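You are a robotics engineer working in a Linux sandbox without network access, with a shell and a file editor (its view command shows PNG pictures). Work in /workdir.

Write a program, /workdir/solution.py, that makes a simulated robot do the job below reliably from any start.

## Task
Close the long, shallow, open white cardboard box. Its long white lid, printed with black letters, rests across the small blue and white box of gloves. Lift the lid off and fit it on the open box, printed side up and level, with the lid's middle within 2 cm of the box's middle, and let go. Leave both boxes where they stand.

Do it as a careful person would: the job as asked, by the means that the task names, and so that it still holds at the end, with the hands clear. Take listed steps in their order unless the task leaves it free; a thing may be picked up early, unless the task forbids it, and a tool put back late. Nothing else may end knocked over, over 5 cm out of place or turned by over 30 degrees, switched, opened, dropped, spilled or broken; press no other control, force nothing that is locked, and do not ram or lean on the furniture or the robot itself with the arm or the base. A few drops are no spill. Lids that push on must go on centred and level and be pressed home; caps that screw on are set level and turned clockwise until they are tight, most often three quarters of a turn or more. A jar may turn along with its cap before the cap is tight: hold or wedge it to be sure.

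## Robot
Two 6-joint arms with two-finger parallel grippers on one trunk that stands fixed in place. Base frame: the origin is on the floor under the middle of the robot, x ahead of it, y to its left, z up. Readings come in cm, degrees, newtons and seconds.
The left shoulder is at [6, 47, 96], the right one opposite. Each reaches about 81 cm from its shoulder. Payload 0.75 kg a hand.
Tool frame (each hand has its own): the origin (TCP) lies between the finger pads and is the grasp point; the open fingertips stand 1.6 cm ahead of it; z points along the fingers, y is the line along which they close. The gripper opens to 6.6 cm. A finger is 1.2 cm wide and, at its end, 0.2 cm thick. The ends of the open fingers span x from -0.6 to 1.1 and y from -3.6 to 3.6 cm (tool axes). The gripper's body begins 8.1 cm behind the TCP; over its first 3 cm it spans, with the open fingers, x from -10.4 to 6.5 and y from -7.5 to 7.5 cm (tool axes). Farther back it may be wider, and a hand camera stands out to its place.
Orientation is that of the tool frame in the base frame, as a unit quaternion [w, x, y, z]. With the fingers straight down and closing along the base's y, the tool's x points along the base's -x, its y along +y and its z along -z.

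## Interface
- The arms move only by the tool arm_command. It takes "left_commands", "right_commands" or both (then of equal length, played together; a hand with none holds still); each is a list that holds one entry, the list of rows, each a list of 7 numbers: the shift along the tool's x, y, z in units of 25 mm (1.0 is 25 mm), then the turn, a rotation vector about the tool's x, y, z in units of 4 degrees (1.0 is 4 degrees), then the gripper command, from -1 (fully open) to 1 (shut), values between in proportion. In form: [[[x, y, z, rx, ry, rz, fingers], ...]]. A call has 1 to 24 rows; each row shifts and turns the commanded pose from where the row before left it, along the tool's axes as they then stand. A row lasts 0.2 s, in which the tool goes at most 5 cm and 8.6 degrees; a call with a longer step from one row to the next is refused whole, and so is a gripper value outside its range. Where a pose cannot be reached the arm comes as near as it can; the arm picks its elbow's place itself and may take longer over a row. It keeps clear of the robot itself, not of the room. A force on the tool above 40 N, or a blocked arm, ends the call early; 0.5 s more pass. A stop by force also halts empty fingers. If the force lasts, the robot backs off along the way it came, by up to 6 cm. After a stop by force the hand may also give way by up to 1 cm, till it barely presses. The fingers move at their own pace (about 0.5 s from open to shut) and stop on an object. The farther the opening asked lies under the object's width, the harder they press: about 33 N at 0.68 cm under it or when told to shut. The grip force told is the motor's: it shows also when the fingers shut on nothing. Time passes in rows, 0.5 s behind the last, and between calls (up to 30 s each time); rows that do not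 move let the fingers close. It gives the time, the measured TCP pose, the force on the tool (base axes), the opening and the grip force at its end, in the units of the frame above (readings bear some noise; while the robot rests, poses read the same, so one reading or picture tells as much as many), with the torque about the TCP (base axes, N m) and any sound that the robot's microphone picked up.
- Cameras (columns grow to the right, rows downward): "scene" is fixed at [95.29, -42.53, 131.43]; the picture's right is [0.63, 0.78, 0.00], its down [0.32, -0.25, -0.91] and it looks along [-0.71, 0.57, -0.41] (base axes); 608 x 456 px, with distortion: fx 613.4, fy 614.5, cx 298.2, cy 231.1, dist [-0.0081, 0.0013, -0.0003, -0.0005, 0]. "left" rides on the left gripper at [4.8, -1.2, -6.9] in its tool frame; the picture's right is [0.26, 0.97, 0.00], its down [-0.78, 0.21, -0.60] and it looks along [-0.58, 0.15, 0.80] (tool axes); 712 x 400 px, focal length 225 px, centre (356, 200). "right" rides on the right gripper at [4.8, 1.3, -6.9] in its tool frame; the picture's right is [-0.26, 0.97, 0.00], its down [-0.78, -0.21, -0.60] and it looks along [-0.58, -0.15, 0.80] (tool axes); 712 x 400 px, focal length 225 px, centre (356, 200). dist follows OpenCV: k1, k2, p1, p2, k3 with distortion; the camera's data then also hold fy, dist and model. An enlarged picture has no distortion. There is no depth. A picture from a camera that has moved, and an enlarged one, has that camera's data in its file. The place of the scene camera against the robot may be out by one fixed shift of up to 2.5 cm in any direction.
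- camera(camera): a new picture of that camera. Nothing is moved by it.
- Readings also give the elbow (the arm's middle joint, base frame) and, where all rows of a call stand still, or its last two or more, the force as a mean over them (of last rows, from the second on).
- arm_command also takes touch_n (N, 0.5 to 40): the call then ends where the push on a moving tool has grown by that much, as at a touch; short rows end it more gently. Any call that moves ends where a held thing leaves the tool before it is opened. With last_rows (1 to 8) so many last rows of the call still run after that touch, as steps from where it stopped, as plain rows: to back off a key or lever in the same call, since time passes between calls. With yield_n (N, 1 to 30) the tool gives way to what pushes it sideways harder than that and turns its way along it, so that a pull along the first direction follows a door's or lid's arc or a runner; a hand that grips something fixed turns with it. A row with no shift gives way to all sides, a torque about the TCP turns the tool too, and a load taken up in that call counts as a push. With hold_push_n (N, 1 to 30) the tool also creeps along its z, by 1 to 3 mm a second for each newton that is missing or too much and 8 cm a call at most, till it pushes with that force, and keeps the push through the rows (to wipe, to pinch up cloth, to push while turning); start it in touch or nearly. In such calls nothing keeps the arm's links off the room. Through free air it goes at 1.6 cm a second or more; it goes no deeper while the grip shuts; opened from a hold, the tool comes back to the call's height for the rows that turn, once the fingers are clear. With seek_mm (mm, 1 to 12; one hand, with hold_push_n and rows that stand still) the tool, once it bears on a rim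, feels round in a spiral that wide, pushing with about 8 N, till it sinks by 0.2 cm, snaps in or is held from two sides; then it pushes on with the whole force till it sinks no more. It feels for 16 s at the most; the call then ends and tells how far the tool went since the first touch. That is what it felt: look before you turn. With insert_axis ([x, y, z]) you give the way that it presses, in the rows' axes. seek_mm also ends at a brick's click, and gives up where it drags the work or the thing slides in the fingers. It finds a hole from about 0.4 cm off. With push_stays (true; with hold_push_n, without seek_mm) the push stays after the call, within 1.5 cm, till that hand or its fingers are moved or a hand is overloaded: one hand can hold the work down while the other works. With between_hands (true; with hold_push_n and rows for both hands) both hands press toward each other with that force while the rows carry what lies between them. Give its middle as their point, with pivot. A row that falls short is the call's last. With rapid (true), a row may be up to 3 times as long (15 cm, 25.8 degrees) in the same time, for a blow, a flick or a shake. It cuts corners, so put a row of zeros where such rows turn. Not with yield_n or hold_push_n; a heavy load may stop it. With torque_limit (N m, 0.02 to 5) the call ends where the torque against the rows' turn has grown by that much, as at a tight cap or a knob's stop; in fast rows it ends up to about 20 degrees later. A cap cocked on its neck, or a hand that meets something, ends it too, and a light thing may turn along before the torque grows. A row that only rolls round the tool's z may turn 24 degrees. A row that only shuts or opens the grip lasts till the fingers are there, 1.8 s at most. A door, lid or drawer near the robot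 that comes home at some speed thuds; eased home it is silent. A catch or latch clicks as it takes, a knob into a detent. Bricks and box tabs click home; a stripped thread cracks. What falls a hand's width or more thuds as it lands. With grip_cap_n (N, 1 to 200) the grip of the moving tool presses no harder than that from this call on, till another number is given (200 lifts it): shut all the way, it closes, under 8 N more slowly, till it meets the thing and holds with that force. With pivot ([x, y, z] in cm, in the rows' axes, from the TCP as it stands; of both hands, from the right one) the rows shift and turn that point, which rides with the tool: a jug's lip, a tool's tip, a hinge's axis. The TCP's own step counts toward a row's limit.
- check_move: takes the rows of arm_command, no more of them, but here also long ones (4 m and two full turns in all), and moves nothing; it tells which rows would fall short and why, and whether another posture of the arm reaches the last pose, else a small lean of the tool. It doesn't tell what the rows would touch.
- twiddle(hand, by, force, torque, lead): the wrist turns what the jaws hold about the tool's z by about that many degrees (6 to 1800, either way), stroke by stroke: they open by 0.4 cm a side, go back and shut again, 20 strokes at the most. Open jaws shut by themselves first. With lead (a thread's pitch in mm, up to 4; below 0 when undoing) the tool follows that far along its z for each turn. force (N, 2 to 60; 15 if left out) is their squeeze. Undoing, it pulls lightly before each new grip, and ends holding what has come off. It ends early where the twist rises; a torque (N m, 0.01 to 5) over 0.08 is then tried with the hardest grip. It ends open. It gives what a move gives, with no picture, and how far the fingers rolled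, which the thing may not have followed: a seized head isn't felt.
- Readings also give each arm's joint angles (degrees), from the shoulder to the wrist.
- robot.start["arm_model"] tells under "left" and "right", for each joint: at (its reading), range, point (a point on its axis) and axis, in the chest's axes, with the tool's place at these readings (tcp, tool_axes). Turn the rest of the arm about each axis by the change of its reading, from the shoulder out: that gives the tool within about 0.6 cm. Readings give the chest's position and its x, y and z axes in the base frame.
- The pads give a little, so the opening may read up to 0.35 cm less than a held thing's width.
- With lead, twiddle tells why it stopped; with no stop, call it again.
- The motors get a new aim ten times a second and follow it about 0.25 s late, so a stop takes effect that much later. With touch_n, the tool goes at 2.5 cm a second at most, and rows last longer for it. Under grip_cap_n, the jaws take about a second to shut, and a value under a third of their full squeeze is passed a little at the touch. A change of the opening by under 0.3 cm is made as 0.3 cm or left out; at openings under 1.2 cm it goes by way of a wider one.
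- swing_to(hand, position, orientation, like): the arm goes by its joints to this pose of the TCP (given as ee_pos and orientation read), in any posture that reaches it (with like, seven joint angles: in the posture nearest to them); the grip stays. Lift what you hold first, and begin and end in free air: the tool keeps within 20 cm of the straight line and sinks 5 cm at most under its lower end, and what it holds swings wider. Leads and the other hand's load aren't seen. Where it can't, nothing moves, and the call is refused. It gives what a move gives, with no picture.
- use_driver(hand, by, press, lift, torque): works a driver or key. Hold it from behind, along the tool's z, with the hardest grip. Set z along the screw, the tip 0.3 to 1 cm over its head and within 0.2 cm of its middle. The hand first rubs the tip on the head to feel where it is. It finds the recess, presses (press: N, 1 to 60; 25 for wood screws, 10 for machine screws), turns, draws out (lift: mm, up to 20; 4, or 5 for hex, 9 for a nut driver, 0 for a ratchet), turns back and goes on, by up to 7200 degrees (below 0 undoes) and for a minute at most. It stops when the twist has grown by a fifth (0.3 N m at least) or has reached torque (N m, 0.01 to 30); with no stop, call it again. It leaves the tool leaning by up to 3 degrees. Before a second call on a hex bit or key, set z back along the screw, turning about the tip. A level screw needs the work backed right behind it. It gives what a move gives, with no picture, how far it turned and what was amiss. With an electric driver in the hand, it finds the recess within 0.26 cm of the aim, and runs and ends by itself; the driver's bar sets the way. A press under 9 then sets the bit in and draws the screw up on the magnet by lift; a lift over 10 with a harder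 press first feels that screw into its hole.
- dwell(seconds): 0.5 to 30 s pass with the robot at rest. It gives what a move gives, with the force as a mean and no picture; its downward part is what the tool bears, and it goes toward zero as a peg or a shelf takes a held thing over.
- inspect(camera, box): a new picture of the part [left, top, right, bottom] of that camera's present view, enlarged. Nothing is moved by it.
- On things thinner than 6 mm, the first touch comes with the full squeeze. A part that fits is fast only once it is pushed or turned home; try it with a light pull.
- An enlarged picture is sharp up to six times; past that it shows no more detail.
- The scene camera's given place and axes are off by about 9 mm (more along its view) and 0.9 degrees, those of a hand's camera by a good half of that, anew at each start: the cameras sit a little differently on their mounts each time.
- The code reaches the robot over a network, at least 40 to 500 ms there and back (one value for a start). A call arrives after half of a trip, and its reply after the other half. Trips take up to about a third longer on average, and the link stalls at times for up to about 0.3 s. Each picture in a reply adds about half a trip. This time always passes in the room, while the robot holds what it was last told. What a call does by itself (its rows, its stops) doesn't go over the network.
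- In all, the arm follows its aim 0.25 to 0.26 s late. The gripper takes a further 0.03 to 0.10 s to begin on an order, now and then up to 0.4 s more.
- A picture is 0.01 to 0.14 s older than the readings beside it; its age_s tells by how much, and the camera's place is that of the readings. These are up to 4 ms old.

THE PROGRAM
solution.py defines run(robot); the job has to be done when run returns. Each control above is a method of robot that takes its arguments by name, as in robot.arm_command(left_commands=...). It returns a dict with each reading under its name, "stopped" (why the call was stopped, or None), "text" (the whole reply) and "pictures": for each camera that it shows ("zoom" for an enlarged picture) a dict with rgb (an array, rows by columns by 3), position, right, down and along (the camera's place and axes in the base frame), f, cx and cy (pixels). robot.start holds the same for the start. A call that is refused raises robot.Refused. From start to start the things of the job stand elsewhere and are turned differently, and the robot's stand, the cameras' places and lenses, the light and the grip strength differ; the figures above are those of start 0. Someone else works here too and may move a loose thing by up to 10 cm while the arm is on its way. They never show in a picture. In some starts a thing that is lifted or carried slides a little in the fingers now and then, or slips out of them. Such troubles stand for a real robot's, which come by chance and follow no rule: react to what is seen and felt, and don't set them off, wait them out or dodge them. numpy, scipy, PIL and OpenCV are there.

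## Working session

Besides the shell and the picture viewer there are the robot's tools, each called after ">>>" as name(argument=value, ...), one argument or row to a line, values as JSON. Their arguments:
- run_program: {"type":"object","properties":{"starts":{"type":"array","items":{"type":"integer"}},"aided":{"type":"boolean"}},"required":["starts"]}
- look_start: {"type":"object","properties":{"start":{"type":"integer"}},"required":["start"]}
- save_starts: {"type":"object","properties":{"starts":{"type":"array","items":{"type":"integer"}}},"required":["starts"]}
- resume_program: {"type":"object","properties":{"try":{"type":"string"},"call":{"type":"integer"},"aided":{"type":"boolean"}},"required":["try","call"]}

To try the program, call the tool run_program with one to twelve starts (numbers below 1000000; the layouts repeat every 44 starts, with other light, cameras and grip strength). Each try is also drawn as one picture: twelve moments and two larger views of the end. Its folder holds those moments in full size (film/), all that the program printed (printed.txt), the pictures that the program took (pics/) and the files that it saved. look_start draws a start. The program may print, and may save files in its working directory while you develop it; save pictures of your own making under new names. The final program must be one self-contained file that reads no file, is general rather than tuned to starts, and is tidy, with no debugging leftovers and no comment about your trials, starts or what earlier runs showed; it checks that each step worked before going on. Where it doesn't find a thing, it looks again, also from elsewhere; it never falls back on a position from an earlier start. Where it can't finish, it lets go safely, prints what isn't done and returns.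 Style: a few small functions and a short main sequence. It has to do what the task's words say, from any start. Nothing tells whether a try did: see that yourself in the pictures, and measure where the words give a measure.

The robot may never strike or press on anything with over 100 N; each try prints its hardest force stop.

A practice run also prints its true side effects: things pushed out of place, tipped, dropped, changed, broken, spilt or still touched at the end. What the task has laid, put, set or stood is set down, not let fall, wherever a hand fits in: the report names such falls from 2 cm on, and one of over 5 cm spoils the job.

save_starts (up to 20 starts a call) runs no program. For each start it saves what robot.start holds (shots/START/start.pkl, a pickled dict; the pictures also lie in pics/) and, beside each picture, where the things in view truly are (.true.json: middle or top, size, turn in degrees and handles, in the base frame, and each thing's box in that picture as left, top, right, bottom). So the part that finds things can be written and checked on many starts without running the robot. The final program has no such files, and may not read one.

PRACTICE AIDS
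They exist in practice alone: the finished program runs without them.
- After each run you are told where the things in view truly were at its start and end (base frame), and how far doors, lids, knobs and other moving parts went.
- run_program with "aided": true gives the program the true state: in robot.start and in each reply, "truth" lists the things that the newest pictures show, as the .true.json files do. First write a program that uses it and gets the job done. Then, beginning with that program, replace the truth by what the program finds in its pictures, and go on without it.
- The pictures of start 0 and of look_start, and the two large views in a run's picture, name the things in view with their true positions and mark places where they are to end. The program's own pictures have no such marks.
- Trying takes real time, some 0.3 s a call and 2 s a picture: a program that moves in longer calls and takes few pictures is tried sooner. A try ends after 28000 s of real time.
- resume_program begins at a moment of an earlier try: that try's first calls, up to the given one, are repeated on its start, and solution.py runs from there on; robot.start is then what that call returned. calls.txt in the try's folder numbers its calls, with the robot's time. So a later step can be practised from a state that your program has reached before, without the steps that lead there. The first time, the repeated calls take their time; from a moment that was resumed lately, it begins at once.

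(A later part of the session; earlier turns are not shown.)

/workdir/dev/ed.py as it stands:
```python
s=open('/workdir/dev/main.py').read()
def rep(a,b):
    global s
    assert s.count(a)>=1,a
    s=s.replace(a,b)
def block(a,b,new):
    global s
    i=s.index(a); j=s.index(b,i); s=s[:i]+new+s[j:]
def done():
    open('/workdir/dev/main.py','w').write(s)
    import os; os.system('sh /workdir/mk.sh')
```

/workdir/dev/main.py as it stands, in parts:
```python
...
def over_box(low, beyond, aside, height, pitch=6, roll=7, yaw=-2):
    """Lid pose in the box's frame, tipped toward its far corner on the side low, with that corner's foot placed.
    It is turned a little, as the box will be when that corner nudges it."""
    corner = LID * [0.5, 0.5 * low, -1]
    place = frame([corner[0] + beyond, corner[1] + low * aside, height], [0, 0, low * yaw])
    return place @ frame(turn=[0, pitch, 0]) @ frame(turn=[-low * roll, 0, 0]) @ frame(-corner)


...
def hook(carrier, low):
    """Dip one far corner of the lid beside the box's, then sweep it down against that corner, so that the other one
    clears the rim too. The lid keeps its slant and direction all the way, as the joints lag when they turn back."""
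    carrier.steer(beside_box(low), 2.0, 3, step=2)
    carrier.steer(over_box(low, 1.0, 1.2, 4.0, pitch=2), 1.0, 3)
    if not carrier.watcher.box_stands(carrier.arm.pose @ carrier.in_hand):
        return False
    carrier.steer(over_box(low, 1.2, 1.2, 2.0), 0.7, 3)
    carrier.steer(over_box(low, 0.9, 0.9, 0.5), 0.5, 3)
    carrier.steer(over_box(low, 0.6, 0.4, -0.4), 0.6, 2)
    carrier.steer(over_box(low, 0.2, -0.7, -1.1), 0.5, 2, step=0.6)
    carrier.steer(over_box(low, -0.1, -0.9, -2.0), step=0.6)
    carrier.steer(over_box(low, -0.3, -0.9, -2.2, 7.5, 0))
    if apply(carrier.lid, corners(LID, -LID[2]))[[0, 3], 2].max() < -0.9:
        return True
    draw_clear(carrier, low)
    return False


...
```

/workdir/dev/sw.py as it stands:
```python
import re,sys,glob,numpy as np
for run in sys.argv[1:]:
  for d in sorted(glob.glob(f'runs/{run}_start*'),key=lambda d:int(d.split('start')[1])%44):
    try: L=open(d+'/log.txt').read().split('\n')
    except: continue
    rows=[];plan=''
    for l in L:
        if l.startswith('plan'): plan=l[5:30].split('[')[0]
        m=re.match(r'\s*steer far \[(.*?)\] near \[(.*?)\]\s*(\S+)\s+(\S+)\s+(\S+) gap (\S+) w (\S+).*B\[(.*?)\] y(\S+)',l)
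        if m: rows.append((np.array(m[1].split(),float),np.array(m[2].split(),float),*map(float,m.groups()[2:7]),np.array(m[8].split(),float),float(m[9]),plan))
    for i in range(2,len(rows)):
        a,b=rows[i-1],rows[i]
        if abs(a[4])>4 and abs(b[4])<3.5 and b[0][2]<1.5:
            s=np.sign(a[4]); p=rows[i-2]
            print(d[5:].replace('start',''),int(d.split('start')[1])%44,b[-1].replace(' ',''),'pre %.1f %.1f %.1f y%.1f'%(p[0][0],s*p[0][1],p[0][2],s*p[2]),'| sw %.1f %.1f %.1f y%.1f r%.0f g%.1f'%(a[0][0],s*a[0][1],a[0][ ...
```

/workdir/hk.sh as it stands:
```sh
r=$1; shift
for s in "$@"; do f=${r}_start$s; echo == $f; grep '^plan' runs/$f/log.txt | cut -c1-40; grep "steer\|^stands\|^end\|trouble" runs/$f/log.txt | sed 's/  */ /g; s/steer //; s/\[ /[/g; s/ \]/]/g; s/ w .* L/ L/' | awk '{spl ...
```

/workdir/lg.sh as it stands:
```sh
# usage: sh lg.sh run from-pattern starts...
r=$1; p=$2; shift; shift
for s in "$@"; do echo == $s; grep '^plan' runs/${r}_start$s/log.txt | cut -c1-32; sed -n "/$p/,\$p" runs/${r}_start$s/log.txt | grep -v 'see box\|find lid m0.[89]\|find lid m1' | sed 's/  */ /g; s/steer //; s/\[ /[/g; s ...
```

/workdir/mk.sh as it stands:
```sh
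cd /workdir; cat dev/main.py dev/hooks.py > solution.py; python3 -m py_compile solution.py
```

>>> run_program(
  starts=[898,986,942,1030],
  aided=true,
)

```text
start 898: the program ran to its end; ended at 185 s after 121 calls; force stops 0; side effects: none; picture: runs/080_start898/film.png
truly, at the start (base frame, cm): chart paper box lid middle [49.0, -20.8, 98.2], turned 0.0 degrees; chart paper box middle [46.0, 15.5, 91.6], turned 80.0 degrees; box of nitrile gloves middle [49.0, -20.8, 93.3], turned -90.0 degrees; centrifuge speed knob middle [53.1, -51.0, 93.2], turned to 0.0 degrees (shut 0.0, open 270.0)
truly, at the end (base frame, cm): chart paper box lid middle [45.9, 16.3, 91.9], turned 81.0 degrees; chart paper box middle [45.9, 16.2, 91.6], turned 81.0 degrees; box of nitrile gloves middle [49.0, -20.8, 93.3], turned -90.0 degrees; warming bath return hose middle [62.3, 43.0, 128.3]; steel bath lid middle [51.5, 56.0, 120.7], turned -90.0 degrees
truly, parts that move: centrifuge speed knob turns from 0 (shut) to 270 (open) degrees: 0 at the start, 0 to 0 on the way, 0 at the end; centrifuge lid turns from 0 (shut) to 100 (open) degrees: -0 at the start, -0 to -0 on the way, -0 at the end; centrifuge power button slides from 0 (shut) to 2 (open) mm: -0 at the start, -0 to -0 on the way, -0 at the end

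start 986: the program ran to its end; ended at 203 s after 141 calls; force stops 0; side effects: none; picture: runs/080_start986/film.png
truly, at the start (base frame, cm): chart paper box lid middle [49.0, -20.8, 98.2], turned 0.0 degrees; chart paper box middle [46.0, 15.5, 91.6], turned 80.0 degrees; centrifuge speed knob middle [53.1, -51.0, 93.2], turned to 0.0 degrees (shut 0.0, open 270.0); box of nitrile gloves middle [49.0, -20.8, 93.3], turned -90.0 degrees; centrifuge lid middle [67.9, -48.0, 107.6], turned to -0.0 degrees (shut 0.0, open 100.0)
truly, at the end (base frame, cm): chart paper box lid middle [45.6, 14.7, 91.9], turned 82.0 degrees; chart paper box middle [45.7, 14.6, 91.6], turned 82.0 degrees; box of nitrile gloves middle [49.0, -20.8, 93.3], turned -90.0 degrees; warming bath return hose middle [62.3, 43.0, 128.3]; steel bath lid middle [51.5, 56.0, 120.7], turned -90.0 degrees
truly, parts that move: centrifuge speed knob turns from 0 (shut) to 270 (open) degrees: 0 at the start, 0 to 0 on the way, 0 at the end; centrifuge lid turns from 0 (shut) to 100 (open) degrees: -0 at the start, -0 to -0 on the way, -0 at the end; centrifuge power button slides from 0 (shut) to 2 (open) mm: -0 at the start, -0 to -0 on the way, -0 at the end

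start 942: the program ran to its end; ended at 164 s after 106 calls; force stops 0; side effects: none; picture: runs/080_start942/film.png
truly, at the start (base frame, cm): chart paper box lid middle [49.0, -20.8, 98.2], turned 0.0 degrees; chart paper box middle [46.0, 15.5, 91.6], turned 80.0 degrees; centrifuge power button middle [53.7, -56.4, 92.6], slid to -0.0 (shut 0.0, open 0.2); centrifuge speed knob middle [53.1, -51.0, 93.2], turned to 0.0 degrees (shut 0.0, open 270.0); box of nitrile gloves middle [49.0, -20.8, 93.3], turned -90.0 degrees
truly, at the end (base frame, cm): chart paper box lid middle [45.5, 15.3, 91.9], turned 81.0 degrees; chart paper box middle [45.6, 15.2, 91.6], turned 81.0 degrees; box of nitrile gloves middle [49.0, -20.8, 93.3], turned -90.0 degrees; warming bath return hose middle [62.3, 43.0, 128.3]; steel bath lid middle [51.5, 56.0, 120.7], turned -90.0 degrees
truly, parts that move: centrifuge power button slides from 0 (shut) to 2 (open) mm: -0 at the start, -0 to -0 on the way, -0 at the end; centrifuge speed knob turns from 0 (shut) to 270 (open) degrees: 0 at the start, 0 to 0 on the way, 0 at the end; centrifuge lid turns from 0 (shut) to 100 (open) degrees: -0 at the start, -0 to -0 on the way, -0 at the end

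start 1030: the program ran to its end; ended at 143 s after 106 calls; force stops 0; side effects: none; picture: runs/080_start1030/film.png
truly, at the start (base frame, cm): chart paper box lid middle [49.0, -20.8, 98.2], turned 0.0 degrees; chart paper box middle [46.0, 15.5, 91.6], turned 80.0 degrees; box of nitrile gloves middle [49.0, -20.8, 93.3], turned -90.0 degrees
truly, at the end (base frame, cm): chart paper box lid middle [45.4, 15.5, 91.9], turned 82.0 degrees; chart paper box middle [45.5, 15.4, 91.6], turned 82.0 degrees; box of nitrile gloves middle [49.0, -20.8, 93.3], turned -90.0 degrees; warming bath return hose middle [62.3, 43.0, 128.3]; steel bath lid middle [51.5, 56.0, 120.7], turned -90.0 degrees
truly, parts that move: centrifuge lid turns from 0 (shut) to 100 (open) degrees: -0 at the start, -0 to -0 on the way, -0 at the end; centrifuge speed knob turns from 0 (shut) to 270 (open) degrees: 0 at the start, 0 to 0 on the way, 0 at the end; centrifuge power button slides from 0 (shut) to 2 (open) mm: -0 at the start, -0 to -0 on the way, -0 at the end
```

```bash
cd /workdir && python3 dev/sq.py 080 all; python3 dev/sw.py 080; grep -H "trouble" runs/080*/log.txt; for s in 898 942 986 1030; do sh hk.sh 080 $s | tail -n +4 | grep far | tail -3; done
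```

```text
080_1030r 0,-45,-1   n0 OK  | z95.2 s30 w6.6 f0 d0.8 b0.0 | z95.2 s30 w6.5 f5 d0.8 b-0.0 | z94.0 s26 w5.2 f0 d0.1 b-0.1
080_898 r 0,-45,-1   n0 OK  | z95.2 s30 w6.6 f0 d0.2 b0.0 | z95.2 s30 w6.5 f5 d0.1 b0.1 | z93.8 s26 w4.4 f4 d0.1 b0.2
080_942 r 0,-33.75,-1 n0 OK  | z95.0 s36 w6.6 f0 d0.7 b0.0 | z95.0 s36 w6.4 f7 d0.5 b0.1 | z93.4 s30 w4.4 f0 d0.1 b0.3
080_986 r 0,-45,-1   n0 OK  | z95.2 s30 w6.6 f0 d1.0 b0.0 | z95.2 s30 w6.4 f7 d1.0 b0.0 | z94.0 s26 w4.3 f0 d0.1 b0.3
4 4
080_1030 18 right((0,-45,-1),0) pre -0.0 0.7 -1.0 y2.0 | sw -0.2 0.8 -1.6 y1.8 r7 g0.4 | end -2.3 n2.4 r1 
080_986 18 right((0,-45,-1),0) pre 0.0 0.6 -0.1 y1.9 | sw -0.2 0.8 -0.1 y1.9 r8 g1.2 | end 0.6 n3.0 r2 <<<
080_986 18 right((0,-45,-1),0) pre -0.0 0.6 -0.8 y1.9 | sw -0.3 0.7 -1.5 y1.7 r7 g0.4 | end -1.1 n2.9 r0 <<<
080_898 18 right((0,-45,-1),0) pre -0.0 0.8 -0.4 y2.0 | sw -0.1 1.0 -1.5 y2.1 r7 g0.4 | end -1.7 n2.6 r1 
080_942 18 right((0,-45,-1),0) pre -0.1 0.8 -0.9 y2.1 | sw -0.1 0.9 -1.6 y2.0 r8 g0.5 | end -2.5 n2.2 r0 
 far [-0.04 0.78 -0.4] near [0.19 -0.46 3.41] 2.0 6.1 6.7 gap 0.22 L[46.1 15.7 96.3] y82 t9 z[92.0 100.6] B[45.6 15.5] y81.0
 far [-0.12 1.02 -1.53] near [0.12 -0.31 2.37] 2.1 6.3 7.1 gap 0.40 L[45.9 15.7 95.2] y82 t9 z[90.8 99.6] B[45.5 15.5] y81.0
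 far [-0.5 0.81 -1.72] near [-0.22 -0.39 2.56] 1.9 6.9 0.7 gap 0.59 L[45.8 15.3 95.2] y82 t7 z[91.3 99.0] B[45.6 15.1] y81.0
 far [-0.05 0.76 -0.87] near [0.2 -0.54 3.11] 2.1 6.4 6.8 gap 0.60 L[46.2 15.7 96.0] y82 t9 z[91.6 100.4] B[45.7 15.5] y81.0
 far [-0.13 0.92 -1.61] near [0.1 -0.3 2.22] 2.0 6.1 7.6 gap 0.48 L[46.0 15.7 95.1] y82 t10 z[90.8 99.5] B[45.6 15.5] y81.0
 far [-0.63 0.87 -2.47] near [-0.3 -0.29 2.24] 1.9 7.6 0.2 gap 0.32 L[45.7 15.3 94.7] y81 t8 z[90.7 98.7] B[45.6 15.0] y81.0
 far [-0.02 0.64 -0.77] near [0.22 -0.53 3.2] 1.9 6.4 7.0 gap 0.47 L[45.9 14.1 96.0] y82 t9 z[91.6 100.4] B[45.5 13.9] y81.0
 far [-0.35 0.65 -1.54] near [-0.11 -0.41 2.43] 1.7 6.4 7.1 gap 0.42 L[45.8 13.8 95.2] y82 t10 z[90.8 99.7] B[45.4 13.7] y81.0
 far [-0.34 0.9 -1.13] near [-0.09 -0.34 2.92] 2.0 6.5 0.2 gap 1.11 L[45.4 13.9 95.7] y83 t7 z[92.0 99.4] B[45.3 13.6] y82.0
 far [-0.02 0.67 -1.01] near [0.23 -0.55 3.04] 2.0 6.5 7.3 gap 0.73 L[46.2 15.7 95.8] y82 t10 z[91.3 100.3] B[45.7 15.5] y81.0
 far [-0.23 0.79 -1.63] near [0.01 -0.33 2.35] 1.8 6.4 6.9 gap 0.44 L[46.0 15.5 95.1] y81 t9 z[90.8 99.5] B[45.6 15.4] y81.0
 far [-0.51 1.1 -2.3] near [-0.18 -0.27 2.35] 2.2 7.5 0.7 gap 0.25 L[45.6 15.4 94.8] y82 t7 z[90.8 98.8] B[45.5 15.1] y81.0
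```

```bash
cd /workdir && sh lg.sh 080 "^lifted" 986 | head -34 | cut -c1-150
```

```text
== 986
plan right ((0, -45, -1), 0) [ 4
lifted 61.6 [32.18 -20.12 102.07] s-0 w 3.12 23.6 L[49.3 -20.4 101.9] y1 t2 z[99.6 104.1] B[46.0 15.5] y80.0
 far [-2.26 -2.75 5.16] near [-2.19 -3.96 6.85] 1.9 2.7 1.3 gap 2.98 w 3.12 bite 2.5 L[48.9 12.1 100.2] y82 t2 z[97.9 102.6] B[46.0 15.5] y80.0
 far [-0.79 -3.18 6.81] near [-0.78 -3.34 5.86] 0.3 -1.5 0.5 gap 1.09 w 3.12 bite 2.7 L[49.0 13.5 100.6] y80 t3 z[98.1 103.1] B[46.0 15.5] y80.0
 far [0.74 -1.07 4.92] near [0.77 -2.36 5.76] 2.1 1.3 6.8 gap 0.35 w 3.12 bite 2.6 L[48.0 15.3 99.6] y82 t5 z[97.1 102.0] B[46.0 15.5] y80.0
stands match=0.77 in_view=0.55
 far [1.09 -0.57 2.75] near [1.33 -2.34 6.5] 2.8 6.0 7.2 gap 0.69 w 3.12 bite 2.5 L[47.9 16.0 98.8] y83 t8 z[94.9 102.8] B[46.0 15.5] y80.0
 far [0.63 -0.89 0.6] near [0.89 -2.17 4.76] 2.1 6.7 7.2 gap 0.73 w 3.12 bite 2.6 L[48.0 15.6 96.9] y82 t8 z[92.7 101.1] B[46.0 15.5] y80.0
 far [0.73 -0.77 0.69] near [0.98 -1.96 4.75] 1.9 6.5 7.2 gap 0.65 w 3.12 bite 2.6 L[47.8 15.7 96.9] y82 t8 z[92.8 101.0] B[46.0 15.5] y80.0
 far [0.75 -1.12 1.22] near [0.96 -2.26 4.93] 1.8 5.9 6.9 gap 0.18 w 3.12 bite 2.6 L[48.1 15.6 97.3] y82 t7 z[93.4 101.2] B[46.0 15.5] y80.0
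 far [0.39 -0.58 0.38] near [0.6 -1.7 4.13] 1.8 6.0 6.9 gap 0.16 w 3.12 bite 2.6 L[47.5 15.3 96.5] y81 t7 z[92.5 100.4] B[46.0 15.4] y80.0
 far [0.03 0.6 -0.08] near [0.21 -0.6 3.29] 1.9 5.4 7.8 gap 0.35 w 3.12 bite 2.7 L[46.4 15.1 95.8] y82 t8 z[91.9 99.6] B[45.5 15.1] y81.0
 far [-0.16 0.83 -0.09] near [-0.02 -0.38 2.8] 1.9 4.6 8.0 gap 1.24 w 3.12 bite 2.8 L[46.1 14.9 95.5] y82 t7 z[91.9 99.1] B[45.4 15.0] y81.0
 far [-0.17 0.8 0.6] near [-0.08 -0.33 2.97] 1.8 3.8 1.6 gap 3.01 w 3.15 bite 2.8 L[45.9 14.9 95.9] y82 t3 z[93.2 98.7] B[45.4 14.9] y81.0
 far [0.48 0.82 -0.01] near [0.67 0.04 3.64] 1.3 5.8 6.6 gap 1.61 w 3.15 bite 2.8 L[46.0 15.7 96.0] y81 t7 z[92.1 99.8] B[45.4 15.0] y81.0
 far [0.5 0.84 -0.29] near [0.71 0.06 3.5] 1.2 6.1 8.6 gap 1.48 w 3.17 bite 2.7 L[46.0 15.7 95.8] y81 t9 z[91.6 99.9] B[45.4 15.0] y81.0
 far [-0.73 -0.23 -0.23] near [-0.55 -0.01 3.41] -0.3 5.8 8.3 gap 2.06 w 3.17 bite 2.8 L[46.4 14.3 95.7] y79 t8 z[91.8 99.7] B[45.7 14.0] y81.0
 far [-0.41 -2.13 2.67] near [-0.29 -1.19 5.44] -1.5 4.4 6.1 gap 2.24 w 3.17 bite 2.7 L[47.8 14.3 98.3] y78 t6 z[95.0 101.6] B[45.7 13.9] y81.0
 far [-0.87 -4.58 7.19] near [-0.84 -3.88 5.83] -1.1 -2.2 0.4 gap 1.28 w 3.17 bite 2.8 L[49.9 13.2 100.8] y79 t3 z[98.1 103.5] B[45.7 13.9] y81.0
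back 1.0 109.6 [32.03 -22.27 103.47] s-0 w 3.15 24.9 L[48.8 -20.4 104.1] y9 t7 z[100.6 107.7] B[45.7 13.9] y81.0
37 find box m0.80 sat0.05 [45.3 13.53 92.95] ypr 83.4 1.4 0.6 
38 find box m0.79 sat0.00 [45.3 13.56 92.97] ypr 83.2 1.6 0.7 
 far [-1.24 -6.85 3.22] near [-1.06 -5.65 6.55] -1.9 5.3 -5.0 gap 6.01 w 3.1 bite 2.0 L[51.6 11.9 99.7] y79 t7 z[95.8 103.6] B[45.7 13.9] y81.0
 far [-0.78 -3.15 6.89] near [-0.76 -3.34 5.64] 0.3 -2.0 0.5 gap 1.01 w 3.1 bite 2.3 L[48.8 12.5 101.1] y81 t2 z[98.8 103.4] B[45.7 13.9] y81.0
 far [0.77 -0.92 5.21] near [0.81 -2.31 6.13] 2.2 1.5 6.6 gap 0.58 w 3.1 bite 2.2 L[47.6 14.4 100.5] y83 t7 z[97.6 103.4] B[45.7 13.9] y81.0
stands match=0.6 in_view=0.55
 far [0.86 -0.59 1.17] near [1.31 -2.41 6.55] 2.9 8.6 7.7 gap 1.83 w 3.1 bite 2.0 L[47.7 15.0 98.6] y83 t12 z[93.4 103.9] B[45.7 13.9] y81.0
 far [1.06 -1.01 1.63] near [1.37 -2.4 6.17] 2.2 7.3 7.5 gap 1.25 w 3.1 bite 2.1 L[47.9 15.0 98.7] y83 t11 z[93.9 103.5] B[45.7 13.9] y81.0
 far [1.08 -1.36 2.69] near [1.3 -2.47 6.41] 1.8 6.0 7.1 gap 0.16 w 3.1 bite 2.1 L[48.1 15.0 99.3] y82 t9 z[95.0 103.7] B[45.7 13.9] y81.0
 far [0.74 -1.27 0.99] near [0.96 -2.34 4.85] 1.7 6.2 7.1 gap 0.46 w 3.1 bite 2.1 L[47.9 14.6 97.7] y82 t10 z[93.2 102.2] B[45.7 13.9] y81.0
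 far [0.52 -0.5 0.46] near [0.74 -1.7 4.22] 1.9 6.0 6.9 gap 0.11 w 3.1 bite 2.2 L[47.2 14.5 97.1] y82 t9 z[92.8 101.5] B[45.7 13.9] y81.0
 far [-0.02 0.64 -0.77] near [0.22 -0.53 3.2] 1.9 6.4 7.0 gap 0.47 w 3.08 bite 2.2 L[45.9 14.1 96.0] y82 t9 z[91.6 100.4] B[45.5 13.9] y81.0
 far [-0.35 0.65 -1.54] near [-0.11 -0.41 2.43] 1.7 6.4 7.1 gap 0.42 w 3.08 bite 2.2 L[45.8 13.8 95.2] y82 t10 z[90.8 99.7] B[45.4 13.7] y81.0
```

```bash
cd /workdir && python3 - <<'P'
exec(open('/workdir/dev/ed.py').read())
rep("over_box(low, 0.2, -0.7, -1.1)","over_box(low, 0.5, -0.7, -1.1)")
rep("over_box(low, -0.1, -0.9, -2.0)","over_box(low, 0.3, -0.9, -2.0)")
done()
P
```

```text
(no output)
```

>>> run_program(
  starts=[986,898,1074,647,343,1046,1037],
  aided=true,
)

```text
start 986: the program ran to its end; ended at 157 s after 105 calls; force stops 0; side effects: none; picture: runs/081_start986/film.png
truly, at the start (base frame, cm): chart paper box lid middle [49.0, -20.8, 98.2], turned 0.0 degrees; chart paper box middle [46.0, 15.5, 91.6], turned 80.0 degrees; centrifuge speed knob middle [53.1, -51.0, 93.2], turned to 0.0 degrees (shut 0.0, open 270.0); box of nitrile gloves middle [49.0, -20.8, 93.3], turned -90.0 degrees; centrifuge lid middle [67.9, -48.0, 107.6], turned to -0.0 degrees (shut 0.0, open 100.0)
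truly, at the end (base frame, cm): chart paper box lid middle [45.7, 16.2, 91.9], turned 81.0 degrees; chart paper box middle [45.8, 16.2, 91.6], turned 81.0 degrees; box of nitrile gloves middle [49.0, -20.8, 93.3], turned -90.0 degrees; warming bath return hose middle [62.3, 43.0, 128.3]; steel bath lid middle [51.5, 56.0, 120.7], turned -90.0 degrees
truly, parts that move: centrifuge speed knob turns from 0 (shut) to 270 (open) degrees: 0 at the start, 0 to 0 on the way, 0 at the end; centrifuge lid turns from 0 (shut) to 100 (open) degrees: -0 at the start, -0 to -0 on the way, -0 at the end; centrifuge power button slides from 0 (shut) to 2 (open) mm: -0 at the start, -0 to -0 on the way, -0 at the end

start 898: the program ran to its end; ended at 180 s after 113 calls; force stops 0; side effects: none; picture: runs/081_start898/film.png
truly, at the start (base frame, cm): chart paper box lid middle [49.0, -20.8, 98.2], turned 0.0 degrees; chart paper box middle [46.0, 15.5, 91.6], turned 80.0 degrees; box of nitrile gloves middle [49.0, -20.8, 93.3], turned -90.0 degrees; centrifuge speed knob middle [53.1, -51.0, 93.2], turned to 0.0 degrees (shut 0.0, open 270.0)
truly, at the end (base frame, cm): chart paper box lid middle [45.9, 15.6, 91.9], turned 81.0 degrees; chart paper box middle [45.9, 15.5, 91.6], turned 81.0 degrees; box of nitrile gloves middle [49.0, -20.8, 93.3], turned -90.0 degrees; warming bath return hose middle [62.3, 43.0, 128.3]; steel bath lid middle [51.5, 56.0, 120.7], turned -90.0 degrees
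truly, parts that move: centrifuge speed knob turns from 0 (shut) to 270 (open) degrees: 0 at the start, 0 to 0 on the way, 0 at the end; centrifuge lid turns from 0 (shut) to 100 (open) degrees: -0 at the start, -0 to -0 on the way, -0 at the end

start 1074: the program ran to its end; ended at 210 s after 113 calls; force stops 0; side effects: none; picture: runs/081_start1074/film.png
truly, at the start (base frame, cm): chart paper box lid middle [49.0, -20.8, 98.2], turned 0.0 degrees; chart paper box middle [46.0, 15.5, 91.6], turned 80.0 degrees; centrifuge power button middle [53.7, -56.4, 92.6], slid to -0.0 (shut 0.0, open 0.2); centrifuge speed knob middle [53.1, -51.0, 93.2], turned to 0.0 degrees (shut 0.0, open 270.0); box of nitrile gloves middle [49.0, -20.8, 93.3], turned -90.0 degrees; centrifuge lid middle [67.9, -48.0, 107.6], turned to -0.0 degrees (shut 0.0, open 100.0)
truly, at the end (base frame, cm): chart paper box lid middle [45.7, 15.5, 91.9], turned 82.0 degrees; chart paper box middle [45.7, 15.4, 91.6], turned 82.0 degrees; box of nitrile gloves middle [49.0, -20.8, 93.3], turned -90.0 degrees; warming bath return hose middle [62.3, 43.0, 128.3]; steel bath lid middle [51.5, 56.0, 120.7], turned -90.0 degrees
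truly, parts that move: centrifuge power button slides from 0 (shut) to 2 (open) mm: -0 at the start, -0 to -0 on the way, -0 at the end; centrifuge speed knob turns from 0 (shut) to 270 (open) degrees: 0 at the start, 0 to 0 on the way, 0 at the end; centrifuge lid turns from 0 (shut) to 100 (open) degrees: -0 at the start, -0 to -0 on the way, -0 at the end

start 647: the program ran to its end; ended at 146 s after 109 calls; force stops 0; side effects: none; picture: runs/081_start647/film.png
truly, at the start (base frame, cm): chart paper box lid middle [44.0, 6.5, 98.2], turned 0.0 degrees; chart paper box middle [54.4, 31.3, 91.6], turned -178.0 degrees; centrifuge speed knob middle [48.1, -46.0, 93.2], turned to 0.0 degrees (shut 0.0, open 270.0); centrifuge power button middle [48.7, -51.4, 92.6], slid to -0.0 (shut 0.0, open 0.2); warming bath return hose middle [57.3, 48.0, 128.3]; steel bath lid middle [46.5, 61.0, 120.7], turned -90.0 degrees; centrifuge lid middle [62.9, -43.0, 107.6], turned to -0.0 degrees (shut 0.0, open 100.0); box of nitrile gloves middle [44.0, 6.5, 93.3], turned -90.0 degrees; centrifuge middle [63.2, -43.0, 98.0], turned -90.0 degrees
truly, at the end (base frame, cm): chart paper box lid middle [54.1, 31.5, 91.9], turned 4.0 degrees; chart paper box middle [54.1, 31.6, 91.6], turned -176.0 degrees; box of nitrile gloves middle [44.0, 6.5, 93.3], turned -90.0 degrees; warming bath return hose middle [57.3, 48.0, 128.3]; steel bath lid middle [46.5, 61.0, 120.7], turned -90.0 degrees
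truly, parts that move: centrifuge speed knob turns from 0 (shut) to 270 (open) degrees: 0 at the start, 0 to 0 on the way, 0 at the end; centrifuge power button slides from 0 (shut) to 2 (open) mm: -0 at the start, -0 to -0 on the way, -0 at the end; centrifuge lid turns from 0 (shut) to 100 (open) degrees: -0 at the start, -0 to -0 on the way, -0 at the end

start 343: the program ran to its end; ended at 232 s after 147 calls; force stops 0; side effects: none; picture: runs/081_start343/film.png
truly, at the start (base frame, cm): chart paper box lid middle [40.9, -13.0, 98.2], turned 0.0 degrees; chart paper box middle [35.4, 19.3, 91.6], turned 137.0 degrees; centrifuge power button middle [48.7, -56.4, 92.6], slid to -0.0 (shut 0.0, open 0.2); centrifuge speed knob middle [48.0, -51.0, 93.2], turned to 0.0 degrees (shut 0.0, open 270.0); box of nitrile gloves middle [40.9, -13.0, 93.3], turned -90.0 degrees; centrifuge lid middle [62.9, -48.0, 107.6], turned to -0.0 degrees (shut 0.0, open 100.0); centrifuge middle [63.2, -48.0, 98.0], turned -90.0 degrees
truly, at the end (base frame, cm): chart paper box lid middle [36.5, 18.4, 91.9], turned -40.0 degrees; chart paper box middle [36.6, 18.5, 91.6], turned 141.0 degrees; box of nitrile gloves middle [40.9, -13.0, 93.3], turned -90.0 degrees
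truly, parts that move: centrifuge power button slides from 0 (shut) to 2 (open) mm: -0 at the start, -0 to -0 on the way, -0 at the end; centrifuge speed knob turns from 0 (shut) to 270 (open) degrees: 0 at the start, 0 to 0 on the way, 0 at the end; centrifuge lid turns from 0 (shut) to 100 (open) degrees: -0 at the start, -0 to -0 on the way, -0 at the end
Trouble: stopped in row 20 (left hand): the held thing left the tool; the commanded pose is now the measured one

start 1046: the program ran to its end; ended at 189 s after 127 calls; force stops 0; side effects: none; picture: runs/081_start1046/film.png
truly, at the start (base frame, cm): chart paper box lid middle [49.0, -4.9, 98.2], turned 0.0 degrees; chart paper box middle [48.8, 24.0, 91.6], turned 17.0 degrees; centrifuge power button middle [53.7, -56.4, 92.6], slid to -0.0 (shut 0.0, open 0.2); centrifuge speed knob middle [53.1, -51.0, 93.2], turned to 0.0 degrees (shut 0.0, open 270.0); centrifuge lid middle [67.9, -48.0, 107.6], turned to -0.0 degrees (shut 0.0, open 100.0); centrifuge middle [68.2, -48.0, 98.0], turned -90.0 degrees; box of nitrile gloves middle [49.0, -4.9, 93.3], turned -90.0 degrees
truly, at the end (base frame, cm): chart paper box lid middle [48.1, 23.7, 91.9], turned 16.0 degrees; chart paper box middle [48.0, 23.7, 91.6], turned 16.0 degrees; box of nitrile gloves middle [49.0, -4.9, 93.3], turned -90.0 degrees
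truly, parts that move: centrifuge power button slides from 0 (shut) to 2 (open) mm: -0 at the start, -0 to -0 on the way, -0 at the end; centrifuge speed knob turns from 0 (shut) to 270 (open) degrees: 0 at the start, 0 to 0 on the way, 0 at the end; centrifuge lid turns from 0 (shut) to 100 (open) degrees: -0 at the start, -0 to -0 on the way, -0 at the end

start 1037: the program ran to its end; ended at 370 s after 202 calls; force stops 0; side effects: none; picture: runs/081_start1037/film.png
truly, at the start (base frame, cm): chart paper box lid middle [44.0, 0.4, 98.2], turned 0.0 degrees; chart paper box middle [35.8, 31.3, 91.6], turned 164.0 degrees; centrifuge speed knob middle [48.1, -46.0, 93.2], turned to 0.0 degrees (shut 0.0, open 270.0); centrifuge power button middle [48.7, -51.4, 92.6], slid to -0.0 (shut 0.0, open 0.2); centrifuge lid middle [62.9, -43.0, 107.6], turned to -0.0 degrees (shut 0.0, open 100.0); centrifuge middle [63.2, -43.0, 98.0], turned -90.0 degrees; steel bath lid middle [46.5, 61.0, 120.7], turned -90.0 degrees; box of nitrile gloves middle [44.0, 0.4, 93.3], turned -90.0 degrees
truly, at the end (base frame, cm): chart paper box lid middle [34.7, 31.0, 91.9], turned -18.0 degrees; chart paper box middle [34.6, 31.0, 91.6], turned 162.0 degrees; box of nitrile gloves middle [44.0, 0.4, 93.3], turned -90.0 degrees
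truly, parts that move: centrifuge speed knob turns from 0 (shut) to 270 (open) degrees: 0 at the start, 0 to 0 on the way, 0 at the end; centrifuge power button slides from 0 (shut) to 2 (open) mm: -0 at the start, -0 to -0 on the way, -0 at the end; centrifuge lid turns from 0 (shut) to 100 (open) degrees: -0 at the start, -0 to -0 on the way, -0 at the end
```

```bash
cd /workdir && python3 dev/sq.py 081 all; python3 dev/sw.py 081; grep -H "trouble" runs/081*/log.txt; sh lg.sh 081 "^lifted" 1037 | cut -c1-150 | grep -v "^tilt\|find \|near m" | head -50
```

```text
081_1037l 0,45,1     n0 BAD | z94.7 s28 w6.6 f1 d0.7 b0.0 | z94.7 s27 w6.5 f8 d0.6 b0.2 | z94.4 s23 w5.8 f6 d0.1 b-0.5
081_1037l 0,45,1     n1 OK  | z94.7 s28 w6.6 f0 d0.4 b0.0 | z94.6 s27 w6.5 f8 d0.3 b0.2 | z94.1 s23 w4.4 f0 d0.1 b-0.4
081_1046l 0,0,-1     n0 OK  | z95.0 s43 w6.6 f0 d0.4 b0.0 | z95.0 s43 w6.3 f5 d0.3 b0.0 | z94.4 s32 w4.2 f0 d0.1 b0.6
081_1074r 0,-45,-1   n0 OK  | z95.2 s30 w6.6 f0 d0.6 b0.0 | z95.2 s30 w6.5 f6 d0.6 b0.0 | z93.8 s25 w4.2 f0 d0.1 b0.1
081_343 l 0,60,1     n0 BAD | z94.4 s20 w6.6 f0 d1.1 b0.0 | z94.4 s20 w6.6 f8 d0.9 b0.1 | z94.1 s18 w6.5 f6 d0.3 b-0.8
081_343 l 0,60,1     n1 OK  | z94.4 s20 w6.6 f0 d0.2 b0.0 | z93.7 s21 w4.5 f6 d0.1 b0.9
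081_647 l 0,0,1      n0 OK  | z94.6 s48 w6.6 f2 d0.4 b0.0 | z94.6 s47 w6.4 f7 d0.3 b0.0 | z93.8 s36 w4.3 f0 d-0.0 b1.3
081_898 r 0,-45,-1   n0 OK  | z95.2 s30 w6.6 f0 d0.5 b0.0 | z95.3 s30 w6.2 f7 d0.5 b-0.1 | z95.0 s24 w6.2 f6 d0.2 b-0.3
081_986 r 0,-45,-1   n0 OK  | z95.2 s31 w6.6 f1 d0.7 b0.0 | z95.2 s30 w6.5 f7 d0.5 b0.1 | z93.6 s27 w4.3 f0 d-0.0 b1.4
7 9
081_898 18 right((0,-45,-1),0) pre 0.3 0.4 -0.4 y1.8 | sw 0.1 0.7 -1.4 y1.5 r7 g0.3 | end -2.1 n2.4 r0 
081_1074 18 right((0,-45,-1),0) pre 0.4 0.5 -0.2 y1.8 | sw 0.1 0.7 -1.5 y1.7 r7 g0.4 | end -2.3 n2.4 r0 
081_986 18 right((0,-45,-1),0) pre 0.3 0.6 -0.5 y1.9 | sw 0.1 0.7 -1.5 y1.8 r7 g0.4 | end -2.5 n2.3 r0 
081_1037 25 left((0,45,1),0) pre 0.4 0.6 -0.6 y1.9 | sw 0.3 0.3 -0.7 y1.5 r7 g0.8 | end 0.1 n2.6 r-1 <<<
081_1037 25 left((0,45,1),0) pre 0.3 0.8 -0.5 y2.0 | sw 0.3 0.5 -0.6 y1.7 r6 g0.8 | end 0.1 n2.6 r-0 <<<
081_1037 25 left((0,45,1),0) pre 0.4 0.3 -0.6 y1.5 | sw 0.1 0.6 -1.2 y1.7 r7 g0.3 | end -2.4 n2.4 r0 
081_647 31 left((0,15,1),0) pre 0.4 0.5 -0.5 y1.8 | sw 0.1 0.5 -1.2 y1.6 r7 g0.3 | end -2.6 n2.3 r1 
081_1046 34 left((0,-30,-1),0) pre 0.2 -0.4 -0.7 y0.6 | sw 0.1 -0.4 -0.8 y0.2 r8 g1.3 | end -0.2 n2.7 r2 <<<
081_1046 34 left((0,-30,-1),0) pre 0.3 0.6 -0.5 y1.9 | sw 0.1 0.7 -1.0 y2.1 r7 g0.4 | end -1.9 n2.5 r0 
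081_343 35 left((0,60,1),0) pre 0.3 1.0 -0.5 y2.4 | sw 0.3 0.6 -0.5 y1.8 r7 g0.7 | end -2.6 n2.3 r0 
runs/081_start343/log.txt:trouble text=stopped in row 20 (left hand): the held thing left the tool; the commanded pose is now the measured one
== 1037
plan left ((0, 0, 1), -20) [45.4
plan left ((0, 45, 1), 0) [45.86
lifted 102.2 [28.28 8.25 101.38] s2 w 3.12 32.2 L[43.8 1.7 101.7] y-21 t1 z[99.8 103.7] B[35.8 31.3] y164.0
 far [-1.36 -6.07 6.8] near [-1.2 -2.84 5.96] -5.2 -1.4 -1.5 gap 2.76 w 3.12 bite 2.6 L[33.3 27.4 101.3] y-21 t2 z[99.1 103.5] B[35.8 31.3] y164.0
 far [-0.91 -3.34 7.96] near [-0.88 -3.49 6.35] 0.2 -2.6 -1.0 gap 0.36 w 3.12 bite 2.5 L[34.0 28.3 102.0] y-16 t3 z[99.5 104.5] B[35.8 31.3] y164.0
 far [0.74 -1.18 5.27] near [0.78 -2.6 6.18] 2.3 1.5 7.4 gap 0.53 w 3.12 bite 2.3 L[36.0 29.0 100.6] y-14 t8 z[97.6 103.6] B[35.8 31.3] y164.0
stands match=0.7 in_view=0.48
 far [1.14 -1.16 2.77] near [1.37 -2.51 6.57] 2.2 6.1 7.1 gap 0.14 w 3.12 bite 2.3 L[36.7 28.9 99.5] y-14 t9 z[95.2 103.9] B[35.8 31.3] y164.0
 far [0.69 -1.23 1.21] near [0.92 -2.34 5.08] 1.8 6.2 6.8 gap 0.29 w 3.12 bite 2.3 L[36.2 29.1 98.0] y-14 t9 z[93.6 102.4] B[35.8 31.3] y164.0
 far [0.56 -0.72 0.43] near [0.77 -1.83 4.16] 1.8 6.0 6.8 gap 0.28 w 3.12 bite 2.3 L[36.2 29.6 97.1] y-14 t9 z[92.8 101.5] B[35.8 31.3] y164.0
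 far [0.43 0.63 -0.55] near [0.65 -0.57 3.27] 1.9 6.1 7.0 gap 0.25 w 3.12 bite 2.2 L[36.4 30.9 96.2] y-14 t9 z[91.9 100.6] B[35.9 31.6] y165.0
 far [0.27 0.32 -0.7] near [0.44 -0.62 2.68] 1.5 5.4 6.6 gap 0.76 w 3.12 bite 2.2 L[36.2 30.8 95.8] y-15 t9 z[91.7 100.0] B[35.9 31.6] y165.0
 far [-0.14 0.17 0.11] near [-0.05 -0.46 2.62] 1.0 4.0 -0.9 gap 2.53 w 3.15 bite 2.4 L[35.8 31.2 96.2] y-15 t4 z[93.2 99.3] B[35.5 31.6] y165.0
 far [0.31 -0.01 -0.81] near [0.51 0.13 3.] -0.2 6.1 6.6 gap 0.82 w 3.15 bite 2.2 L[36.4 31.0 95.9] y-16 t9 z[91.6 100.3] B[35.5 31.6] y165.0
 far [0.4 -0.02 -0.96] near [0.65 0.17 3.21] -0.3 6.7 8.1 gap 0.90 w 3.15 bite 2.2 L[36.4 30.9 96.0] y-17 t11 z[91.3 100.6] B[35.5 31.5] y165.0
 far [-1.05 -2.37 -0.88] near [-0.73 -0.21 3.36] -3.5 6.8 7.7 gap 0.58 w 3.15 bite 2.3 L[34.7 30.0 96.1] y-20 t10 z[91.4 100.7] B[34.5 31.1] y162.0
 far [-0.4 -2. 4.15] near [-0.35 -0.9 5.83] -1.8 2.7 6.8 gap 0.72 w 3.15 bite 2.3 L[35.0 29.8 99.8] y-18 t7 z[96.5 103.1] B[34.5 31.1] y162.0
 far [-0.89 -4.07 6.43] near [-0.89 -3.67 6.4] -0.6 -0.1 -0.3 gap 1.50 w 3.12 bite 2.4 L[33.9 27.8 101.3] y-17 t0 z[99.6 103.0] B[34.5 31.1] y162.0
back 0.0 153.6 [28.32 8.94 101.55] s2 w 3.06 30.4 L[44.1 2.6 100.6] y-21 t4 z[97.6 103.5] B[34.5 31.1] y162.0
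 far [-0.45 -4.31 5.79] near [-0.43 -3.45 6.33] -1.4 0.9 -1.9 gap 2.45 w 3.06 bite 2.3 L[33.1 27.6 100.9] y-19 t2 z[98.7 103.2] B[34.5 31.1] y162.0
 far [-0.82 -3.67 7.82] near [-0.78 -3.61 6.22] -0.1 -2.6 -0.3 gap 0.18 w 3.06 bite 2.3 L[32.7 27.9 101.9] y-17 t2 z[99.5 104.3] B[34.5 31.1] y162.0
 far [0.71 -1.28 5.5] near [0.75 -2.69 6.28] 2.3 1.2 6.8 gap 0.74 w 3.06 bite 2.2 L[34.7 28.8 100.7] y-15 t7 z[97.8 103.7] B[34.5 31.1] y162.0
stands match=0.67 in_view=0.48
 far [1.09 -0.71 2.83] near [1.32 -2.25 6.53] 2.5 5.9 7.9 gap 0.51 w 3.06 bite 2.1 L[35.4 29.1 99.5] y-15 t10 z[95.0 104.0] B[34.5 31.1] y162.0
 far [0.86 -1.29 1.01] near [1.1 -2.33 4.99] 1.7 6.4 7.0 gap 0.48 w 3.06 bite 2.1 L[35.1 28.9 97.8] y-16 t10 z[93.3 102.3] B[34.5 31.1] y162.0
 far [0.49 -0.57 0.59] near [0.69 -1.75 4.1] 1.9 5.6 7.0 gap 0.23 w 3.06 bite 2.1 L[34.9 29.6 97.2] y-16 t9 z[92.9 101.4] B[34.5 31.1] y162.0
 far [0.3 0.76 -0.54] near [0.54 -0.49 3.38] 2.0 6.3 7.0 gap 0.27 w 3.06 bite 2.0 L[35.1 30.9 96.2] y-15 t10 z[91.8 100.7] B[34.6 31.4] y164.0
 far [0.27 0.47 -0.62] near [0.42 -0.62 2.56] 1.7 5.1 6.4 gap 0.75 w 3.06 bite 2.0 L[35.0 30.7 95.8] y-16 t8 z[91.8 99.9] B[34.6 31.4] y164.0
 far [-0.18 0.42 0.08] near [-0.08 -0.47 2.57] 1.4 4.0 -0.1 gap 2.37 w 3.09 bite 2.1 L[34.5 31.1 96.2] y-16 t4 z[93.2 99.2] B[34.1 31.5] y164.0
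 far [0.28 0.11 -0.75] near [0.49 0.03 3.15] 0.1 6.3 7.1 gap 0.86 w 3.09 bite 2.1 L[35.1 30.8 96.0] y-17 t10 z[91.6 100.5] B[34.4 31.4] y163.0
 far [0.38 -0.64 -0.81] near [0.62 -0.1 3.36] -0.9 6.7 7.7 gap 0.49 w 3.09 bite 2.1 L[35.0 30.3 96.1] y-18 t10 z[91.4 100.8] B[34.4 31.1] y162.0
 far [-1.01 -2.5 -0.71] near [-0.71 -0.11 3.19] -3.8 6.3 7.0 gap 0.39 w 3.09 bite 2.2 L[33.4 29.9 96.1] y-21 t10 z[91.6 100.5] B[33.4 31.1] y161.0
 far [-0.31 -2.24 4.71] near [-0.27 -1.09 6.05] -1.8 2.1 6.8 gap 0.13 w 3.09 bite 2.2 L[33.8 29.4 100.2] y-19 t7 z[97.1 103.4] B[33.4 31.1] y161.0
 far [-0.94 -3.98 7.15] near [-0.92 -3.64 6.2] -0.5 -1.5 -0.3 gap 0.81 w 3.09 bite 2.3 L[32.5 27.8 101.6] y-18 t1 z[99.5 103.6] B[33.4 31.1] y161.0
back 0.7 210.4 [28.23 8.5 102.08] s2 w 3.06 30.2 L[44.0 2.4 100.7] y-20 t5 z[97.4 104.1] B[33.4 31.1] y161.0
 far [-0.58 -3.91 6.28] near [-0.58 -3.46 6.6] -0.7 0.5 -1.4 gap 1.77 w 3.06 bite 2.3 L[31.8 27.8 101.3] y-20 t2 z[99.3 103.4] B[33.4 31.1] y161.0
 far [0.72 -1.26 5.29] near [0.76 -2.56 6.11] 2.1 1.3 6.6 gap 0.56 w 3.06 bite 2.2 L[33.5 28.8 100.6] y-17 t7 z[97.7 103.5] B[33.4 31.1] y161.0
stands match=0.68 in_view=0.48
 far [1.15 -1.26 3.01] near [1.36 -2.69 6.61] 2.3 5.8 7.3 gap 0.26 w 3.06 bite 2.1 L[34.1 28.6 99.7] y-17 t9 z[95.3 104.0] B[33.4 31.1] y161.0
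 far [0.83 -1.49 1.22] near [1.05 -2.41 5.02] 1.5 6.1 6.8 gap 0.55 w 3.06 bite 2.2 L[33.9 28.7 98.0] y-18 t9 z[93.6 102.4] B[33.4 31.1] y161.0
 far [0.76 -1.05 1.11] near [0.99 -2.27 4.95] 2.0 6.2 6.8 gap 0.21 w 3.06 bite 2.1 L[33.9 29.0 97.9] y-17 t9 z[93.5 102.3] B[33.4 31.1] y161.0
 far [0.44 -0.75 0.39] near [0.65 -1.82 4.11] 1.7 6.0 7.1 gap 0.31 w 3.06 bite 2.2 L[33.7 29.5 97.1] y-18 t9 z[92.8 101.5] B[33.4 31.1] y161.0
 far [0.42 0.26 -0.56] near [0.64 -0.67 3.35] 1.5 6.3 6.8 gap 0.48 w 3.06 bite 2.1 L[34.0 30.5 96.3] y-18 t9 z[91.8 100.7] B[33.5 31.2] y161.0
 far [0.13 0.58 -1.18] near [0.34 -0.48 2.58] 1.7 6.0 7.1 gap 0.28 w 3.06 bite 2.1 L[33.8 30.8 95.6] y-18 t9 z[91.2 99.9] B[33.5 31.3] y162.0
 far [-0.55 0.77 -2.38] near [-0.22 -0.26 2.35] 1.7 7.6 0.4 gap 0.28 w 3.06 bite 2.1 L[33.4 31.4 94.8] y-18 t8 z[90.7 99.0] B[33.1 31.4] y162.0
opened -0.3 253.4 [17.56 37.06 99.4] s1 w 6.57 0.0 L[33.5 31.4 94.6] y-18 t9 z[90.1 99.1] B[32.9 31.5] y162.0
end [0.06 0.3 1.78] ypr 1.4 4.8 0.1 L[33.5 31.4 93.4] y-18 t5 z[90.2 96.6] B[32.9 31.6] y162.0
squarest hold=(0, 45, 1) margin=-1.2620647640664515
before 290.8 [17.85 35.74 95.07] s28 w 6.57 0.6 L[34.0 31.3 93.4] y-18 t5 z[90.2 96.6] B[33.3 31.4] y162.0
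```

```bash
cd /workdir && python3 - <<'P'
exec(open('/workdir/dev/ed.py').read())
rep("over_box(low, 0.5, -0.7, -1.1), 0.5, 2, step=0.6)","over_box(low, 0.5, -0.1, -1.0), 0.6, 2, step=0.6)")
rep("over_box(low, 0.3, -0.9, -2.0)","over_box(low, 0.2, -1.1, -2.0)")
rep("over_box(low, -0.3, -0.9, -2.2, 7.5, 0)","over_box(low, -0.3, -1.1, -2.2, 7.5, 0)")
done()
P
```

```text
(no output)
```

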